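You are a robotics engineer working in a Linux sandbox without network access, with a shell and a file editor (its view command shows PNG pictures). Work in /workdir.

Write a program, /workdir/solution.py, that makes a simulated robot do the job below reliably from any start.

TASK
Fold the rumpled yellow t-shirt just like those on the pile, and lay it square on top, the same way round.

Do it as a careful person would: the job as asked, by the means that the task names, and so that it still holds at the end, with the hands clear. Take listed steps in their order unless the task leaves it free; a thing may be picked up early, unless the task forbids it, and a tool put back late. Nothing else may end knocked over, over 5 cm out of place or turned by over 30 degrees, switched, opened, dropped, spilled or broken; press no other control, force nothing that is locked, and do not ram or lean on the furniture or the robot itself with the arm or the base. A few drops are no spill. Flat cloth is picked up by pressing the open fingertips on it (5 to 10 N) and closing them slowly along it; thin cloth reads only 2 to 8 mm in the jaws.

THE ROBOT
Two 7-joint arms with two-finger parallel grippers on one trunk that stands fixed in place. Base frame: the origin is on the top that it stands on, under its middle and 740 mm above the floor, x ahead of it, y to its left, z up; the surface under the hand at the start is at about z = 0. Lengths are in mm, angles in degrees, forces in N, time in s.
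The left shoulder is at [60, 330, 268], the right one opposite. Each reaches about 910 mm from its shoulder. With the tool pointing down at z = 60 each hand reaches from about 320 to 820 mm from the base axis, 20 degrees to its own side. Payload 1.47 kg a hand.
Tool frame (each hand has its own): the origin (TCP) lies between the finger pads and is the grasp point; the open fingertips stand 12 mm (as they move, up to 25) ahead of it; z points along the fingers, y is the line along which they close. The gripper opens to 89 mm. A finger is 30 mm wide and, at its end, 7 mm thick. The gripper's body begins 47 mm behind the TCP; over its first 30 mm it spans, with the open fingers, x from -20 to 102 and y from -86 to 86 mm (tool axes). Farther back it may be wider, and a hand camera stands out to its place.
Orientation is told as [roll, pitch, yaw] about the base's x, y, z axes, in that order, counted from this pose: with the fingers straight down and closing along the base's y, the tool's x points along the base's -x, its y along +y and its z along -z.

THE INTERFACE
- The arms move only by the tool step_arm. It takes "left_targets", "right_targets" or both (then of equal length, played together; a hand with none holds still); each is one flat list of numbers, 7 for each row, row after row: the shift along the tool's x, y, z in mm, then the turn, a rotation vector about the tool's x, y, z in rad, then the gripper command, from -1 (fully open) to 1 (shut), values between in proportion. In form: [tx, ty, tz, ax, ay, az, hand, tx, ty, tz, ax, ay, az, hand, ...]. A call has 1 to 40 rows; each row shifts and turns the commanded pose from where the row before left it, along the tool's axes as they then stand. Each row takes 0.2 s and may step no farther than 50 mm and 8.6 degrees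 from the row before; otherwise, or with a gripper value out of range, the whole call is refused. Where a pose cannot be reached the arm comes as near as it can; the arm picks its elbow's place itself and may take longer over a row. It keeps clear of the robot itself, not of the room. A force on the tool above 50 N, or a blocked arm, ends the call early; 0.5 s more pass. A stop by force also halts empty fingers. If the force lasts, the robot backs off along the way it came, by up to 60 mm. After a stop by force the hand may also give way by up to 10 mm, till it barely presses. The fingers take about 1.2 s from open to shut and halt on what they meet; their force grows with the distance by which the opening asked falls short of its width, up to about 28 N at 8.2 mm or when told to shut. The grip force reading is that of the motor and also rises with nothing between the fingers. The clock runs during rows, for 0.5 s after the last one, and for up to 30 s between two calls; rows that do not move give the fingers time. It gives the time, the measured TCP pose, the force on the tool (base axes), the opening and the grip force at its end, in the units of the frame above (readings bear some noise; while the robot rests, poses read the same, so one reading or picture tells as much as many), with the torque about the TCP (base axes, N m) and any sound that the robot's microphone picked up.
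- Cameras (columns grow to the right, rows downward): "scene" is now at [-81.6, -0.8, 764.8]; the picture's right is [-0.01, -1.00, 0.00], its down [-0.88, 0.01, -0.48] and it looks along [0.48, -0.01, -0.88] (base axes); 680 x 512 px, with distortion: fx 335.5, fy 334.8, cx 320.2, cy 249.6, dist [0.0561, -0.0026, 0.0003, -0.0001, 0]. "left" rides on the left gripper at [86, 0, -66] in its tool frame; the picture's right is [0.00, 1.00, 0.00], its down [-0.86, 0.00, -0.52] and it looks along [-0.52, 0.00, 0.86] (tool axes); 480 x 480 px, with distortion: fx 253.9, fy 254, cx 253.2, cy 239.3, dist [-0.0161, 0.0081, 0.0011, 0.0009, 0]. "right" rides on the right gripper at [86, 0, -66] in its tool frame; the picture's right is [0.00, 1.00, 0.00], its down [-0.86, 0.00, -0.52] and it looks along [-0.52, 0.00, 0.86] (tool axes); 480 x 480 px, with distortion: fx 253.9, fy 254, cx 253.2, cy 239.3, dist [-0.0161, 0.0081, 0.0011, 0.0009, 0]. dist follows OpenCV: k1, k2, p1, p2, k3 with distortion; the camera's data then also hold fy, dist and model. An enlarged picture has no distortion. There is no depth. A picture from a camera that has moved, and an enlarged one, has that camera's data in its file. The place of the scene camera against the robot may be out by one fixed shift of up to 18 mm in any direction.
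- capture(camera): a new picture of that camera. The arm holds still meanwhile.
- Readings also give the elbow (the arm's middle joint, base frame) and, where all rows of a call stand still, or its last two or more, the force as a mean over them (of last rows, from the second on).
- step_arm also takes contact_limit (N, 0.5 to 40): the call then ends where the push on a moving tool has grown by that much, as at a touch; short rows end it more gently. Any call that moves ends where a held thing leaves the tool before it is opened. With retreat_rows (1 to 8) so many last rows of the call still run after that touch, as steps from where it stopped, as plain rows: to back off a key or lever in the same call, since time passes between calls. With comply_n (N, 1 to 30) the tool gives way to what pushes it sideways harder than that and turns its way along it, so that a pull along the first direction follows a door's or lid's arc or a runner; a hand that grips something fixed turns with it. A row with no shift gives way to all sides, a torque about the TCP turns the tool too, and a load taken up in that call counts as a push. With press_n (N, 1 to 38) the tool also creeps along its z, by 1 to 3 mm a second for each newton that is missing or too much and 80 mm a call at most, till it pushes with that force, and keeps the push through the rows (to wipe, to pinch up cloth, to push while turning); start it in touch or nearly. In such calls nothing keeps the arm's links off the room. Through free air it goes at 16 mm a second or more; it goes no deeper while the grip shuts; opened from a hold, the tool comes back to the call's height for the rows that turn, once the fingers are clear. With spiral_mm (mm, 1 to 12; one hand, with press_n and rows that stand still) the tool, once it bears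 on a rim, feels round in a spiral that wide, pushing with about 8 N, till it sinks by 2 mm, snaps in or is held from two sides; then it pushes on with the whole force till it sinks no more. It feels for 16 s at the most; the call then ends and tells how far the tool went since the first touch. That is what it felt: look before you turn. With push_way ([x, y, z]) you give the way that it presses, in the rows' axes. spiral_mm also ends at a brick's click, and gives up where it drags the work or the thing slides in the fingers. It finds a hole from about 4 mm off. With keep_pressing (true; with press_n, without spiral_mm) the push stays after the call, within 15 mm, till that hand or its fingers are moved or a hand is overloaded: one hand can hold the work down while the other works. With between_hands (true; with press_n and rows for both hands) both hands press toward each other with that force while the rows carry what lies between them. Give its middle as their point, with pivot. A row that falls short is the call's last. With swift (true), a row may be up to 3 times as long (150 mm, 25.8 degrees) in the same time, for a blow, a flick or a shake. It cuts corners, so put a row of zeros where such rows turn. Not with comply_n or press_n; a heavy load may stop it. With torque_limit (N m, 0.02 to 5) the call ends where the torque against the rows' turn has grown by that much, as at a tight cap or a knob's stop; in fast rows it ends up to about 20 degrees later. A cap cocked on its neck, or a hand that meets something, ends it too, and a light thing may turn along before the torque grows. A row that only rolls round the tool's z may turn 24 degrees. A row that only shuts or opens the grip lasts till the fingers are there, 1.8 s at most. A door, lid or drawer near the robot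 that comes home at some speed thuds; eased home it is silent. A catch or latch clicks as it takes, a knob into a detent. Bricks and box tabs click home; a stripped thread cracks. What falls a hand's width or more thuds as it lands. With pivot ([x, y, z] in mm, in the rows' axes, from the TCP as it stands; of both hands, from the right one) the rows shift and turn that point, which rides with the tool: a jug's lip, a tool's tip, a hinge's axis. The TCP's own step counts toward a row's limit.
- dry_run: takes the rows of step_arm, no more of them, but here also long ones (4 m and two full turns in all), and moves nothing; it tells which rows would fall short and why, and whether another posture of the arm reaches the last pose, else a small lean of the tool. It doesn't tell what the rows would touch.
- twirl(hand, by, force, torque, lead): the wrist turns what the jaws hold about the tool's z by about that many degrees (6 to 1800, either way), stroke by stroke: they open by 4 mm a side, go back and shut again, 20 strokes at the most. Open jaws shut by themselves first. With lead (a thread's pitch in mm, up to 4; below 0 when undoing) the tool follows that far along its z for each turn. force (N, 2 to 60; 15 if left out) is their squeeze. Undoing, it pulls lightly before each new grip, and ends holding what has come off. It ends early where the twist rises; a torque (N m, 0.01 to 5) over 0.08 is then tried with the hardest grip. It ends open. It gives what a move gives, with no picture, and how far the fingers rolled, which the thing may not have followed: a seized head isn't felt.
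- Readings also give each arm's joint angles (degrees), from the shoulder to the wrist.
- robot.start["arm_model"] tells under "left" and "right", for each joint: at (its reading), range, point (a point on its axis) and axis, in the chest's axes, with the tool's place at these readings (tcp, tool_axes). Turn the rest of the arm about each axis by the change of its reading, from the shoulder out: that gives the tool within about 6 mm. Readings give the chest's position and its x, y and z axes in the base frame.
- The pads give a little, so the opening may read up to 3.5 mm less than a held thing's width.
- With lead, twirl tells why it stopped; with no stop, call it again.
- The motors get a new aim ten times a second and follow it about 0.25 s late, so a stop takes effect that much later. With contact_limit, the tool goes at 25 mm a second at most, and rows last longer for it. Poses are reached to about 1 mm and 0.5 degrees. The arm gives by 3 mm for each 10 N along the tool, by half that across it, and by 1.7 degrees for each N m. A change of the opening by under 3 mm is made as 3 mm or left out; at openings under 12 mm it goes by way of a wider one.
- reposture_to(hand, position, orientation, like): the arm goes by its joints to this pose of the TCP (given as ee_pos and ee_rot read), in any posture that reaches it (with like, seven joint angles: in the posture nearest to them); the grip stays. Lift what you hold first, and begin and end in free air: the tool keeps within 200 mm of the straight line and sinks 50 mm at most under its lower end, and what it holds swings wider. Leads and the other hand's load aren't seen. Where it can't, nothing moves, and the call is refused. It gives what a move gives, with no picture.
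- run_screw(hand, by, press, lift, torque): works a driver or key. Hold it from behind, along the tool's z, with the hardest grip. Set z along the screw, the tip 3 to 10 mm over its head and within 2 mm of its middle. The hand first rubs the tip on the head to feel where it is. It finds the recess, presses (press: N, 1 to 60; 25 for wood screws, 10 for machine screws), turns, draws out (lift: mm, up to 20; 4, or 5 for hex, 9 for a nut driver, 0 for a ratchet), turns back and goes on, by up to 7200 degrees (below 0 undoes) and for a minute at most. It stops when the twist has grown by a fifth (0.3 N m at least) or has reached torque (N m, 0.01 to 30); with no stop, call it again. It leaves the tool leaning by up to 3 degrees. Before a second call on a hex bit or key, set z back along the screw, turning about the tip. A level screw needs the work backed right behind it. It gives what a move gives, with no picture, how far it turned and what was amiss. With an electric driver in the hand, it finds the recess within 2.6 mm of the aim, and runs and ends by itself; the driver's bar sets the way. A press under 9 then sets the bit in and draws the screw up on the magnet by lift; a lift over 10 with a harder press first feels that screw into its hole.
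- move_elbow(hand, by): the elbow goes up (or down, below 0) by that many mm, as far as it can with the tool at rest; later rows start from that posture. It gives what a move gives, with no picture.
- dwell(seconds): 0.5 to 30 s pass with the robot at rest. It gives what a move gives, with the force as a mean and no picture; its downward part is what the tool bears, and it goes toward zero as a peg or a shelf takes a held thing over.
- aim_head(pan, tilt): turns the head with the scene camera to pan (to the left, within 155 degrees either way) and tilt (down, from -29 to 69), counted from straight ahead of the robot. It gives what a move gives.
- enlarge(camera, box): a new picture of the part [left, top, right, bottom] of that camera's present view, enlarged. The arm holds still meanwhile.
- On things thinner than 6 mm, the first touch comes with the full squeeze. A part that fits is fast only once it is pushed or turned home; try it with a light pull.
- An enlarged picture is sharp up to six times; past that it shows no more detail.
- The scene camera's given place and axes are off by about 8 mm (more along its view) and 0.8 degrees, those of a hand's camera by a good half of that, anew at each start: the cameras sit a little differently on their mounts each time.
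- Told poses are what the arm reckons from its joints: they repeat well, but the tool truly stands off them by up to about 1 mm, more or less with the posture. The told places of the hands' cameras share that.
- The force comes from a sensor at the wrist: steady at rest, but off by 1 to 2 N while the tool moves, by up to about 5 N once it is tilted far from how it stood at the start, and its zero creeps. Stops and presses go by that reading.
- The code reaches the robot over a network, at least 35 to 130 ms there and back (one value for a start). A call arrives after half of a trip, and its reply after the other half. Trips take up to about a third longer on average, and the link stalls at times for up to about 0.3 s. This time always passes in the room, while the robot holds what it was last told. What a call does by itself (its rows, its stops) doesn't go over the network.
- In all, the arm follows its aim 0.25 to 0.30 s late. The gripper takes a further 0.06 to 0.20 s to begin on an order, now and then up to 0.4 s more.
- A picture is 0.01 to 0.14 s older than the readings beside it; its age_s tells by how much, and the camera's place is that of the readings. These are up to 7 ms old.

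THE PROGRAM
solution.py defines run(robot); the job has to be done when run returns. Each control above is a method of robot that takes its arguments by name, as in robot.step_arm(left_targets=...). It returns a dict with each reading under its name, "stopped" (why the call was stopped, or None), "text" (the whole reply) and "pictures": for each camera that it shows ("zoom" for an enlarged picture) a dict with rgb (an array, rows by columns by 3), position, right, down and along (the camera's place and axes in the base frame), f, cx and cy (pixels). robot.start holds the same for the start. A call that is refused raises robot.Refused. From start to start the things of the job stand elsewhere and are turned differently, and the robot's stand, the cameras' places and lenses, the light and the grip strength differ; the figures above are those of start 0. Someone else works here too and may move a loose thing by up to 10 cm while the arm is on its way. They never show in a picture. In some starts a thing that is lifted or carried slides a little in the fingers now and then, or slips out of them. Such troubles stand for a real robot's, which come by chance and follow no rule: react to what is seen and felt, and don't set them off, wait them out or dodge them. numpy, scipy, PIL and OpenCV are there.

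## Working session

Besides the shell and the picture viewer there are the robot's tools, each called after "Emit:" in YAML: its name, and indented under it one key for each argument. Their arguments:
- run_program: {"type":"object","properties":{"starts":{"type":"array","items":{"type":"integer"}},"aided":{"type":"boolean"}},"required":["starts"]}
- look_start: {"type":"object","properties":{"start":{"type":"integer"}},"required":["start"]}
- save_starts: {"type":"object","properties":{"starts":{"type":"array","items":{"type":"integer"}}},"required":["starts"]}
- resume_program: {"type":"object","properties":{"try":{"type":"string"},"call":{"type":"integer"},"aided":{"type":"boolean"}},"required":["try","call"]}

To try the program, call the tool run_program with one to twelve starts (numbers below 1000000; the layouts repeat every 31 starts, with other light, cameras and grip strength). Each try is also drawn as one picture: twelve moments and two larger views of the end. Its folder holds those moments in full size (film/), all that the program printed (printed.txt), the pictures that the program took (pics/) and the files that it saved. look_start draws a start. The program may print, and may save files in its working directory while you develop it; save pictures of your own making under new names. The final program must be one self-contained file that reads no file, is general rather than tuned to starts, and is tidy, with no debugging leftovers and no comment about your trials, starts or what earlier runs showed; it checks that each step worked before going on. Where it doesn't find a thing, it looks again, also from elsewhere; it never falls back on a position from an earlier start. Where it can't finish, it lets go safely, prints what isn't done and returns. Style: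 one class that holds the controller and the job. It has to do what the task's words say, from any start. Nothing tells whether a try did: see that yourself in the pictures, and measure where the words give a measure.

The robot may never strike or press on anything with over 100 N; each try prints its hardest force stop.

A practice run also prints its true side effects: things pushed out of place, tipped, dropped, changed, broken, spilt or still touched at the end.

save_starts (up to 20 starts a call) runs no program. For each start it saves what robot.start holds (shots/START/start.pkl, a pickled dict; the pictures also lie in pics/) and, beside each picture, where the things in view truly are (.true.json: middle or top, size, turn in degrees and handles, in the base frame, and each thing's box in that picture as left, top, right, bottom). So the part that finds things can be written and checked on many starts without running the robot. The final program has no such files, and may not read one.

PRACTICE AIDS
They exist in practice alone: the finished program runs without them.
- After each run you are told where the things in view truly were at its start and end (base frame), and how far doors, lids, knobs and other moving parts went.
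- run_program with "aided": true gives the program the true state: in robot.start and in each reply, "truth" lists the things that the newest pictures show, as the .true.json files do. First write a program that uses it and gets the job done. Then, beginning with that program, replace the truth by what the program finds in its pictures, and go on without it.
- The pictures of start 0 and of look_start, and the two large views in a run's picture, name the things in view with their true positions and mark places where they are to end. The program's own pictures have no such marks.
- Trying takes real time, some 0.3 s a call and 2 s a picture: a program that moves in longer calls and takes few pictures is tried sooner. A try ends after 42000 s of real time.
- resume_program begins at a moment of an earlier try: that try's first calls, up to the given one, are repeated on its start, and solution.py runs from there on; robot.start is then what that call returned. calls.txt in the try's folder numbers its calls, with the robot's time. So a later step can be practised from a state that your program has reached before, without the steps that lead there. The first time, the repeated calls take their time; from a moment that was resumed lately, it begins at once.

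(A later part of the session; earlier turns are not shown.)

```bash
cd /workdir; ls; ls dev; wc -l dev/*.py
```

```text
dev
pics
runs
shots
solution.py
start0
base.py
col.py
core.py
e1.py
e2.py
e3.py
e4.py
geo.py
kin.py
layouts.pkl
log.py
maps.py
mklay.py
mock.py
mont.py
t1.py
t2.py
vis.py
   62 dev/base.py
   10 dev/col.py
  529 dev/core.py
   13 dev/e1.py
   46 dev/e2.py
   30 dev/e3.py
   86 dev/e4.py
   21 dev/geo.py
   44 dev/kin.py
   22 dev/log.py
   13 dev/maps.py
   20 dev/mklay.py
  181 dev/mock.py
   15 dev/mont.py
   18 dev/t1.py
   18 dev/t2.py
   25 dev/vis.py
 1153 total
```

```bash
cd /workdir/dev; cat core.py
```

```text
"""Spread out a rumpled t-shirt, fold it like those on the pile and lay it on top."""
import cv2
import numpy as np
from scipy import ndimage, optimize
from scipy.spatial.transform import Rotation

HANDS = ("left", "right")
OTHER = {"left": "right", "right": "left"}
SIDE = {"left": 1, "right": -1}
SHOULDER = {"left": np.array([60.0, 330.0]), "right": np.array([60.0, -330.0])}
SHOULDER_Z = 268.0
OPEN = 88.8                 # widest opening of the jaws
TIP = 24.5                  # how far nearly shut fingertips stand ahead of the TCP
CELL = 2.0                  # size of a cell in the plan views of the table
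PLAN_CORNER = np.array([-100.0, -800.0])
PLAN_SHAPE = (550, 800)

FOLDED_SIZE = (229.0, 189.0)
DAISY_OFFSET = 40.0
FOLDED_OUTLINE = np.array([[-0.5, -0.5], [0.43, -0.5], [0.5, -0.3], [0.5, 0.3], [0.43, 0.5], [-0.5, 0.5]])


def unit(degrees):
    a = np.radians(degrees)
    return np.stack([np.cos(a), np.sin(a)], -1)


def bearing(v):
    v = np.asarray(v, float)
    return np.degrees(np.arctan2(v[..., 1], v[..., 0]))


def wrap(degrees):
    return (degrees + 180.0) % 360.0 - 180.0


def length(v):
    return np.linalg.norm(v, axis=-1)


def at_height(points, z):
    points = np.asarray(points, float)
    return np.concatenate([points, np.broadcast_to(z, points.shape[:-1])[..., None]], -1)


def placed(points, origin, direction):
    """Points given as (ahead, to the left) in a frame at origin that faces direction."""
    points = np.asarray(points, float)
    return origin + points[..., :1] * unit(direction) + points[..., 1:] * unit(direction + 90)


class GiveUp(Exception):
    """The job cannot go on."""


class Lost(Exception):
    """A step did not work; the shirt has to be taken up afresh."""


class ShirtFolder:
    def __init__(self, robot):
        self.robot = robot
        self.reading = robot.start
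        self.pose = {}
        self.command = {}
        self.camera_error = np.zeros(6)
        self.scene = robot.start["pictures"]["scene"]
        cells = np.stack(np.indices(PLAN_SHAPE), -1)
        self.grid = PLAN_CORNER + CELL * cells
        self.table = None
        self.pile = None
        self.outward = {}

    def note(self, *words):
        pass

    # ------------------------------------------------------------------ arms
    # A pose is [x, y, z, heading, lean x, lean y, opening]. The heading is the
    # side that the hand's camera is on, the jaws close across it, and the lean
    # is how far the fingers point away from straight down.

    @staticmethod
    def reach_lean(hand, points):
        """The least lean, along the arm, with which the wrist gets behind these points."""
        offset = points[..., :2] - SHOULDER[hand]
        radius = length(offset)
        angles = np.radians(np.arange(0.0, 80.0, 0.25))
        out = radius[..., None] - 247 * np.sin(angles) - 76 * np.cos(angles)
        up = points[..., 2:3] - SHOULDER_Z + 247 * np.cos(angles) - 76 * np.sin(angles)
        lean = np.degrees(angles[np.argmin(np.maximum(np.hypot(out, up), 628), -1)])
        lean = lean - np.clip((215 - radius) / 3.5, 0, 30)
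        return offset / radius[..., None] * lean[..., None]

    def attitude(self, hand, poses):
        lean = np.radians(poses[:, 4:6] + self.reach_lean(hand, poses[:, :3]))
        tilt = Rotation.from_rotvec(np.c_[lean[:, 1], -lean[:, 0], np.zeros(len(lean))])
        return tilt * Rotation.from_euler("z", poses[:, 3], degrees=True) * Rotation.from_euler("x", np.pi)

    def measured(self, hand):
        turn = Rotation.from_euler("xyz", self.reading[hand + "_ee_rot"], degrees=True)
        return np.array(self.reading[hand + "_ee_pos"], float), turn * Rotation.from_euler("y", np.pi)

    def adopt(self, hand):
        """Take the measured pose for the commanded one."""
        position, turn = self.measured(hand)
        fingers = turn.apply([0, 0, 1])
        lean = unit(bearing(fingers)) * np.degrees(np.arccos(np.clip(-fingers[2], -1, 1)))
        upright = Rotation.from_rotvec(np.radians([-lean[1], lean[0], 0])) * turn
        arm = bearing(position[:2] - SHOULDER[hand])
        guess = self.pose[hand][3] if hand in self.pose else arm + SIDE[hand] * self.reading[hand + "_joint angles"][6]
        heading = guess + wrap(bearing(upright.apply([1, 0, 0])) - guess)
        opening = self.pose[hand][6] if hand in self.pose else OPEN
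        self.pose[hand] = np.r_[position, heading, lean - self.reach_lean(hand, position), opening]
        self.command[hand] = position, turn

    def goal(self, hand, xy=None, z=None, heading=None, lean=None, opening=None, start=None):
        """The hand's present pose (or start) with some parts changed."""
        pose = np.array(self.pose[hand] if start is None else start)
        for part, value in ((np.s_[:2], xy), (2, z), (3, heading), (np.s_[4:6], lean), (6, opening)):
            if value is not None:
                pose[part] = value
        return pose

    def sample(self, paths, step):
        """Cut paths of equally many poses into rows that step no farther than allowed."""
        turn = np.radians(min(8.2 * max(step, 46) / 46, 24))
        rows = {hand: [] for hand in paths}
        for leg in range(len(next(iter(paths.values())))):
            share = np.linspace(0, 1, 41)[:, None]
            ends = {hand: (path[leg - 1] if leg else self.pose[hand], path[leg]) for hand, path in paths.items()}
            cost = np.full(40, 1e-6)
            for hand, (a, b) in ends.items():
                poses = a + share * (b - a)
                turns = self.attitude(hand, poses)
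                cost = np.maximum(cost, length(np.diff(poses[:, :3], axis=0)) / step)
                cost = np.maximum(cost, (turns[:-1].inv() * turns[1:]).magnitude() / turn)
            total = np.r_[0, np.cumsum(cost)]
            count = int(np.ceil(total[-1] - 1e-3)) or 1
            share = np.interp(np.arange(1, count + 1) / count * total[-1], total, share[:, 0])[:, None]
            for hand, (a, b) in ends.items():
                rows[hand].extend(a + share * (b - a))
        return {hand: np.array(poses) for hand, poses in rows.items()}

    def targets(self, hand, poses):
        position, turn = self.command[hand]
        turns = Rotation.concatenate([turn, self.attitude(hand, poses)])
        back = turns[:-1].inv()
        shifts = back.apply(np.diff(np.vstack([position, poses[:, :3]]), axis=0))
        grip = np.clip(1 - 2 * poses[:, 6] / OPEN, -1, 1)
        return np.c_[shifts, (back * turns[1:]).as_rotvec(), grip].ravel().tolist()

    def move(self, paths, step=46, **options):
        """Move the hands through their poses, together. Returns why the move stopped, or None."""
        rows = self.sample({hand: np.atleast_2d(path) for hand, path in paths.items()}, step)
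        if step > 46:
            options["swift"] = True
        for first in range(0, len(next(iter(rows.values()))), 40):
            part = {hand: poses[first:first + 40] for hand, poses in rows.items()}
            self.reading = self.robot.step_arm(
                **{hand + "_targets": self.targets(hand, poses) for hand, poses in part.items()}, **options)
            stopped = self.reading["stopped"]
            self.miss = {}
            for hand, poses in part.items():
                self.pose[hand] = poses[-1].copy()
                self.command[hand] = poses[-1, :3].copy(), self.attitude(hand, poses[-1:])[0]
                position, turn = self.measured(hand)
                self.miss[hand] = length(position - poses[-1, :3])
                twist = np.degrees((turn.inv() * self.command[hand][1]).magnitude())
                pushed = length(self.force(hand)) > 4
                if stopped or "press_n" in options or self.miss[hand] > (12 if pushed else 2) or twist > 3:
                    self.adopt(hand)
            self.note("move", part, options)
            if stopped:
                return stopped
        return None

    def travel(self, paths, step=46):
        """A move that has to arrive."""
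        ends = {hand: np.atleast_2d(path)[-1] for hand, path in paths.items()}
        stopped = self.move(paths, step)
        if stopped or any(length(self.measured(hand)[0] - end[:3]) > 15 for hand, end in ends.items()):
            raise Lost(stopped or "a hand did not get to its place")

    def force(self, hand):
        return np.array(self.reading[hand + "_wrist_force"], float)

    def holds(self, hand):
        return self.pose[hand][6] < 1 and self.reading[hand + "_gripper_width"] > 0.7

    def parked(self, hand):
        return np.array([370, 340 * SIDE[hand], 330, 0, 0, 0, 50.0])

    def set_posture(self, hand):
        """Bring the arm to its parking place with the elbow up and the wrist unwound."""
        try:
            self.reading = self.robot.reposture_to(hand=hand, position=self.parked(hand)[:3].tolist(),
                                                   orientation=[0, 0, 180], like=[0, -31, 0, 129, 0, 82, 0])
        except self.robot.Refused as refusal:
            self.note("refused", refusal)
            self.adopt(hand)
            self.move({hand: self.parked(hand)})
        else:
            self.pose[hand] = self.goal(hand, opening=self.reading[hand + "_gripper_width"], start=self.parked(hand))
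            self.adopt(hand)

    @staticmethod
    def twist(hand, pose):
        """How far the wrist is wound from its middle."""
        return pose[3] - bearing(pose[:2] - SHOULDER[hand])

    # --------------------------------------------------------------- cameras

    def project(self, picture, points, error=None):
        """Where points of the base frame show in a picture of the scene camera."""
        error = self.camera_error if error is None else error
        axes = np.array([picture["right"], picture["down"], picture["along"]], float)
        axes = axes @ Rotation.from_rotvec(error[3:]).as_matrix().T
        seen = (np.asarray(points, float) - picture["position"] - error[:3]) @ axes.T
        depth = np.maximum(seen[..., 2], 1.0)
        x, y = np.clip(seen[..., 0] / depth, -1.8, 1.8), np.clip(seen[..., 1] / depth, -1.8, 1.8)
        if picture.get("dist") is not None:
            k1, k2, p1, p2, k3 = picture["dist"]
            r = x * x + y * y
            gain = 1 + r * (k1 + r * (k2 + r * k3))
            x, y = (x * gain + 2 * p1 * x * y + p2 * (r + 2 * x * x),
                    y * gain + 2 * p2 * x * y + p1 * (r + 2 * y * y))
        return np.stack([picture["f"] * x + picture["cx"], picture.get("fy", picture["f"]) * y + picture["cy"]], -1)

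    def resample(self, picture, points):
        pixels = self.project(picture, points).astype(np.float32)
        return cv2.remap(picture["rgb"], pixels[..., 0], pixels[..., 1], cv2.INTER_LINEAR)

    def zoom(self, points):
        """An enlarged picture that takes in these points."""
        pixels = self.project(self.scene, points).reshape(-1, 2)
        size = np.array(self.scene["rgb"].shape[1::-1])
        low = np.clip(pixels.min(0), 0, size - 60)
        high = np.clip(pixels.max(0), low + 60, size)
        picture = self.robot.enlarge(camera="scene", box=np.r_[low, high].astype(int).tolist())["pictures"]["zoom"]
        self.note("zoom")
        return picture

    def plan_view(self, picture, z=4.0):
        """The picture laid out on the level at height z; rows run along x, columns along y."""
        return self.resample(picture, at_height(self.grid, z))

    def shadow(self, points, z):
        """Where the scene camera sees points against the level at height z."""
        eye = np.asarray(self.scene["position"]) + self.camera_error[:3]
        points = np.asarray(points, float)
        return eye[:2] + (points[..., :2] - eye[:2]) * (eye[2] - z) / (eye[2] - points[..., 2:3])

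    @staticmethod
    def lookup(plan, points):
        cells = (np.asarray(points, float) - PLAN_CORNER) / CELL
        return ndimage.map_coordinates(plan, np.moveaxis(cells.reshape(-1, 2), -1, 0), order=1,
                                       mode="nearest").reshape(cells.shape[:-1])

    @staticmethod
    def fill(polygon):
        mask = np.zeros(PLAN_SHAPE, np.uint8)
        cells = (np.asarray(polygon) - PLAN_CORNER)[:, ::-1] / CELL
        return cv2.fillPoly(mask, [np.round(cells * 16).astype(np.int32)], 1, shift=4) > 0

    @staticmethod
    def hull(points):
        return cv2.convexHull(np.asarray(points, np.float32))[:, 0].astype(float)

    @staticmethod
    def inside_by(mask):
        """Distance to the edge of a mask, positive inside."""
        inside, outside = (cv2.distanceTransform(m.astype(np.uint8), cv2.DIST_L2, 5) for m in (mask, ~mask))
        return np.clip(CELL * (inside - outside) - np.where(mask, 0.5, -0.5) * CELL, -2000, 2000)

    @staticmethod
    def largest(mask):
        labels, count = ndimage.label(mask)
        return labels == 1 + np.argmax(np.bincount(labels.ravel(), minlength=2)[1:]) if count else mask

    def find_fingertips(self, hand, picture):
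        """The pixel at which the end of the shut, black fingers shows, or None."""
        position, turn = self.measured(hand)
        across, ahead = np.meshgrid(np.arange(-75.0, 76), np.arange(-75.0, 76), indexing="ij")
        frame = turn.as_matrix()
        points = position + across[..., None] * frame[:, 0] + (ahead + TIP)[..., None] * frame[:, 2]
        light = np.log(self.resample(picture, points).max(-1).astype(np.float32) + 25)
        u, v = np.meshgrid(np.arange(-24, 25), np.arange(-26, 11), indexing="ij")
        finger = np.clip(np.maximum(np.abs(u) - 15, v) + 0.5, 0, 1).astype(np.float32)
        match = cv2.matchTemplate(light, finger, cv2.TM_CCOEFF_NORMED)
        row, column = np.unravel_index(np.argmax(match), match.shape)
        self.note("fingertip", hand, match.max(), row + 24 - 75, column + 26 - 75)
        if match.max() < 0.75:
            return None
        return position + TIP * frame[:, 2], self.project(picture, points[row + 24, column + 26])

    def calibrate(self):
        """Show the fingertips to the scene camera and correct its place and aim by them."""
        sights = []
        for x, y, z in ((420, 230, 150), (240, 130, 130), (400, 90, 130)):
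            poses = {}
            for hand in HANDS:
                position = np.array([x, y * SIDE[hand], z], float)
                ray = position - self.scene["position"]
                ray /= length(ray)
                inward = np.r_[unit(-70 * SIDE[hand]), 0.0]
                fingers = inward - ray * (inward @ ray)
                fingers /= length(fingers)
                lean = unit(bearing(fingers)) * np.degrees(np.arccos(-fingers[2]))
                upright = Rotation.from_rotvec(np.radians([-lean[1], lean[0], 0]))
                heading = wrap(2 * bearing(upright.apply(np.cross(ray, fingers)))) / 2
                poses[hand] = np.r_[position, heading, lean, 0]
            self.move(poses, step=100)
            picture = self.zoom([poses[hand][:3] + [d, d, 0] for hand in HANDS for d in (-90, 90)])
            sights += [(picture, *sight) for hand in HANDS if (sight := self.find_fingertips(hand, picture))]
        if len(sights) < 2:
            raise GiveUp("the scene camera does not show the fingertips")
        spread = np.r_[10, 10, 12, np.radians([0.6, 0.6, 0.6])]

        def misfit(scaled):
            errors = [(self.project(picture, tip, scaled * spread) - pixel) * 800 / picture["f"]
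                      for picture, tip, pixel in sights]
            return np.r_[np.ravel(errors), scaled]

        fit = optimize.least_squares(misfit, np.zeros(6), loss="soft_l1", f_scale=2)
        self.camera_error = fit.x * spread
        self.note("calibration", np.round(fit.fun, 1), np.round(self.camera_error, 3))

    # ---------------------------------------------------------------- seeing

    @staticmethod
    def hues(rgb):
        """How much redder than green and how much greener than blue each pixel is, and its brightness."""
        light = np.log(cv2.GaussianBlur(rgb.astype(np.float32), (0, 0), 0.7) + 4)
        return light[..., 0] - light[..., 1], light[..., 1] - light[..., 2], light.max(-1)

    def colours(self, rgb):
        """Masks of the yellow cloth and of the daisy's white petals and red middle."""
        red, green, light = self.hues(rgb)
        wood_red, wood_green, wood_light = self.wood
        red, green, light = red - wood_red, green - wood_green, light - wood_light
        yellow = (green - 0.5 * red > np.maximum(0.2 - 0.27 * light, 0.08)) & (light > -1.7)
        white = (red + green < -0.3 * (wood_red + wood_green)) & (light > -0.6)
        heart = (red - green > 0.35) & (red > 0.12) & (light > -0.7)
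        return yellow, white, heart

    def find_table(self, picture):
        """Learn the table top's colour and find the straight edges where it ends against the darker floor."""
        red, green, light = self.hues(self.plan_view(picture, 0))
        near = (length(self.grid - [300, 0]) < 260) & (green - 0.5 * red < 0.4) & (red > 0.05) & (light > 3.8)
        self.wood = np.array([np.median(layer[near]) for layer in (red, green, light)])
        red, green, light = (cv2.GaussianBlur(layer - mean, (0, 0), 1.5)
                             for layer, mean in zip((red, green, light), self.wood))
        wood = (np.abs(red - 0.5 * green) < 0.09) & (np.abs(green) < 0.2) & (light > -0.9)
        wood = cv2.morphologyEx(wood.astype(np.uint8), cv2.MORPH_OPEN, np.ones((7, 7), np.uint8))
        floor = (red - 0.5 * green > 0.12) | (light < -1.0)
        rim = (cv2.dilate(wood, np.ones((3, 3), np.uint8)) > wood) & (ndimage.distance_transform_edt(~floor) < 5)
        smooth = cv2.GaussianBlur(wood.astype(np.float32), (0, 0), 3)
        outward = bearing(-np.stack(np.gradient(smooth), -1)[rim])
        points = self.grid[rim] - [250, 0]

        def edge(direction):
            offsets = points[np.abs(wrap(outward - direction)) < 15] @ unit(direction)
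            counts = np.convolve(np.bincount((offsets[offsets > 150] / 3).astype(int), minlength=3), [1, 1, 1], "same")
            return counts.max(), 3 * np.argmax(counts) + 1.5

        turn = max(np.arange(0, 90, 0.5), key=lambda a: sum(edge(a + 90 * k)[0] for k in range(4)))
        self.table = np.full(PLAN_SHAPE, 500.0)
        for direction in turn + 90 * np.arange(4):
            support, offset = edge(direction)
            self.note("edge", direction, support, offset)
            if support * CELL > 120:
                self.table = np.minimum(self.table, offset - (self.grid - [250, 0]) @ unit(direction))
        if self.table.min() == 500:
            raise GiveUp("the table's edges are not in sight")

    def pile_outline(self, pile, top_only=False):
        """The outline of the pile as the scene camera sees it against the level of its top."""
        x, y, direction, long, wide, height = pile
        corners = placed(FOLDED_OUTLINE * [long, wide], np.array([x, y]), direction)
        return self.hull(np.vstack([corners, self.shadow(at_height(corners, 20.0), height)]))

    def find_pile(self, picture, height):
        """The pile as [x, y, direction of the collar, length, width, height], or None."""
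        yellow, white, heart = self.colours(self.plan_view(picture, height))
        labels, count = ndimage.label(heart & (self.table > 0))
        best = None
        for label in np.flatnonzero(np.bincount(labels.ravel())[1:] * CELL ** 2 > 350) + 1:
            daisy = self.grid[labels == label].mean(0)
            around = length(self.grid - daisy)
            if white[(around > 27) & (around < 36)].mean() < 0.7:
                continue
            cloth = cv2.GaussianBlur((yellow | (around < 62)).astype(np.float32), (0, 0), 1.2)

            def contrast(shape, margin):
                outline = self.pile_outline(np.r_[shape, height])
                sides = np.roll(outline, -1, 0) - outline
                share = np.linspace(0.05, 0.95, 14)[:, None, None]
                rim, outward = outline + share * sides, unit(bearing(sides) - 90) * margin
                step = self.lookup(cloth, rim - outward) - self.lookup(cloth, rim + outward)
                return np.average(step.mean(0), weights=length(sides))

            guesses = [np.r_[daisy + DAISY_OFFSET * unit(a), a, FOLDED_SIZE] for a in range(0, 360, 6)]
            shape = max(guesses, key=lambda guess: contrast(guess, 9))
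            for margin in (7, 3):
                shape = optimize.minimize(lambda s: -contrast(s, margin), shape, method="Nelder-Mead", options={
                    "initial_simplex": shape + np.vstack([np.zeros(5), np.diag([5, 5, 3, 6, 6])]),
                    "xatol": 0.4, "fatol": 0.002}).x
            quality = contrast(shape, 8)
            self.note("pile", np.round(shape, 1), round(quality, 2), "daisy", daisy)
            if quality > 0.6 and (best is None or quality > best[0]):
                best = quality, np.r_[shape, height], daisy
        if best:
            self.daisy = best[2]

    def arm_balls(self, hand, pose):
        """Balls [x, y, z, radius] that roughly fill the arm and hand at a pose, the elbow being up."""
        frame = self.attitude(hand, pose[None])[0].as_matrix()
        jaw = pose[6] / 2
        parts = np.array([[0, jaw, 5, 18], [0, -jaw, 5, 18], [0, jaw / 2 + 28, -45, 28], [0, -jaw / 2 - 28, -45, 28],
                          [0, 0, -80, 42], [0, 0, -130, 44], [0, 0, -185, 46], [0, 0, -247, 52],
                          [88, 0, -70, 24], [60, 0, -110, 16], [-50, 0, -120, 26]], float)
        parts[:, :3] = pose[:3] + parts[:, :3] @ frame.T
        shoulder = np.r_[SHOULDER[hand], SHOULDER_Z]
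        along = np.r_[unit(bearing(parts[7, :2] - SHOULDER[hand])), 0]
        wrist = parts[7, :3] - 76 * np.cross(np.cross(frame[:, 2], along), frame[:, 2])
        span = np.clip(length(wrist - shoulder), 60, 648)
        rise = np.arctan2(wrist[2] - SHOULDER_Z, (wrist - shoulder) @ along)
        rise += np.arccos((298 ** 2 + span ** 2 - 351 ** 2) / (2 * 298 * span))
        elbow = shoulder + 298 * (np.cos(rise) * along + [0, 0, np.sin(rise)])
        links = [np.c_[np.linspace(a, b, 5), np.full(5, radius)] for a, b, radius in
                 ((wrist, elbow, 56), (elbow, shoulder, 66), (shoulder, shoulder * [1, 1, 0], 72))]
        return np.vstack([parts, *links])

    def clearance(self, poses):
        """The least gap between the two arms, and between a hand and the camera's post."""
        left, right = (self.arm_balls(hand, poses.get(hand, self.pose[hand])) for hand in HANDS)
        gap = (length(left[:, None, :3] - right[:, :3]) - left[:, None, 3] - right[:, 3]).min()
        hands = np.vstack([left[:12], right[:12]])
        return min(gap, (length(hands[:, :2] - [20, 0]) - hands[:, 3]).min() - 55)

    def hidden(self, z=4.0):
        """The part of the level at height z that the arms hide from the scene camera."""
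        mask = np.zeros(PLAN_SHAPE, np.uint8)
        eye = self.scene["position"][2]
        for hand in HANDS:
            balls = self.arm_balls(hand, self.pose[hand])
            for ball in balls[balls[:, 2] < eye - 150]:
                centre = self.shadow(ball[:3], z)
                slant = length(ball[:3] - self.scene["position"]) / (eye - ball[2])
                radius = (ball[3] + 6) * (eye - z) / (eye - ball[2]) / CELL
                axes = int(radius * slant), int(radius)
                angle = 90 - bearing(centre - self.scene["position"][:2])
                cv2.ellipse(mask, tuple(int(c) for c in (centre - PLAN_CORNER)[::-1] / CELL), axes, angle, 0, 360, 1, -1)
        return mask > 0

    def pile_shadow(self, z, margin):
        outline = self.shadow(at_height(self.pile_outline(self.pile), self.pile[5]), z)
        return self.inside_by(self.fill(outline)) > -margin

    def see_shirt(self, picture):
        """Masks of the shirt on the table and of what shows of its daisy."""
        yellow, white, heart = self.colours(self.plan_view(picture))
        allowed = (self.table > -40) & ~self.pile_shadow(4.0, 10)
        yellow = cv2.morphologyEx((yellow & allowed).astype(np.uint8), cv2.MORPH_OPEN, np.ones((3, 3), np.uint8)) > 0
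        hugged = self.inside_by(self.inside_by(yellow) > -60) > 52
        daisy = (white | heart) & hugged & allowed & ~self.hidden()
        daisy = cv2.morphologyEx(daisy.astype(np.uint8), cv2.MORPH_OPEN, np.ones((3, 3), np.uint8)) > 0
        cloth = cv2.morphologyEx((yellow | daisy).astype(np.uint8), cv2.MORPH_CLOSE, np.ones((5, 5), np.uint8)) > 0
        cloth = ndimage.binary_fill_holes(self.largest(cloth))
        return cloth, daisy & cloth

    def outline(self, mask):
        contours, _ = cv2.findContours(mask.astype(np.uint8), cv2.RETR_EXTERNAL, cv2.CHAIN_APPROX_NONE)
        return PLAN_CORNER + CELL * max(contours, key=len)[:, 0, ::-1]

    def tips(self, mask, radius=44):
        """Corners that stick out of a mask, as (point, outward direction, angle), sharpest first."""
        reach = int(radius / CELL)
        offsets = np.indices((2 * reach + 1,) * 2) - reach
        disc = (np.hypot(*offsets) <= reach).astype(np.float32)
        layers = [cv2.filter2D(mask.astype(np.float32), -1, disc * k / disc.sum()) for k in (1, *offsets)]
        rim = self.outline(mask)
        share, *pull = (self.lookup(layer, rim) for layer in layers)
        found = []
        for i in np.argsort(share):
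            if share[i] < 0.42 and all(length(rim[i] - tip[0]) > 50 for tip in found):
                found.append((rim[i], bearing([-pull[0][i], -pull[1][i]]), 360 * share[i]))
        return found

    def see_hanging(self, a, b):
        """The upright plane through a and b: how far the shirt hangs in it, and whether its daisy shows."""
        along, heights = np.meshgrid(np.arange(-120, length(b[:2] - a[:2]) + 120, 3.0), np.arange(a[2], -150, -3.0))
        points = at_height(a[:2] + along[..., None] * unit(bearing(b - a)), heights)
        picture = self.zoom(points[::10, ::10])
        yellow, white, heart = self.colours(self.resample(picture, points))
        yellow &= ~self.lookup(self.pile_shadow(0.0, 12), self.shadow(points, 0.0))
        cloth = self.largest(cv2.morphologyEx(yellow.astype(np.uint8), cv2.MORPH_OPEN, np.ones((3, 3), np.uint8)) > 0)
        if cloth.sum() * 9 < 8000:
            raise Lost("the shirt does not hang from the hands")
        daisy = ndimage.binary_fill_holes(cloth) & (white | heart)
        return a[2] - heights[cloth].min(), daisy.sum() * 9

    # -------------------------------------------------------------- handling

    def headings(self, hand, point, direction):
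        """The headings at which the jaws close across direction, least wound first."""
        arm = bearing(point - SHOULDER[hand])
        return [arm + twist for twist in sorted((wrap(direction - arm), wrap(direction + 180 - arm)), key=abs)
                if abs(twist) < 155]

    def pinch(self, poses, hover=110):
        """Set the open fingertips on the cloth, press, and close them along it."""
        above = {hand: self.goal(hand, z=hover, start=pose) for hand, pose in poses.items()}
        self.travel({hand: [self.goal(hand, z=max(hover, self.pose[hand][2])), above[hand]] for hand in poses}, 100)
        self.move({hand: self.goal(hand, z=pose[2], start=pose) for hand, pose in poses.items()}, 30)
        self.close(list(poses))

    def close(self, hands):
        for attempt in range(3):
            rows = {hand: [self.goal(hand, z=self.pose[hand][2] + 0.2 * (k % 2),
                                     opening=self.pose[hand][6] * np.clip(1.2 - k / 5, 0, 1)) for k in range(1, 10)]
                    for hand in hands}
            if not self.move(rows, press_n=7):
                break
            for hand in hands:
                self.pose[hand][6] = self.reading[hand + "_gripper_width"]
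        for hand in hands:
            self.pose[hand][6] = 0
```

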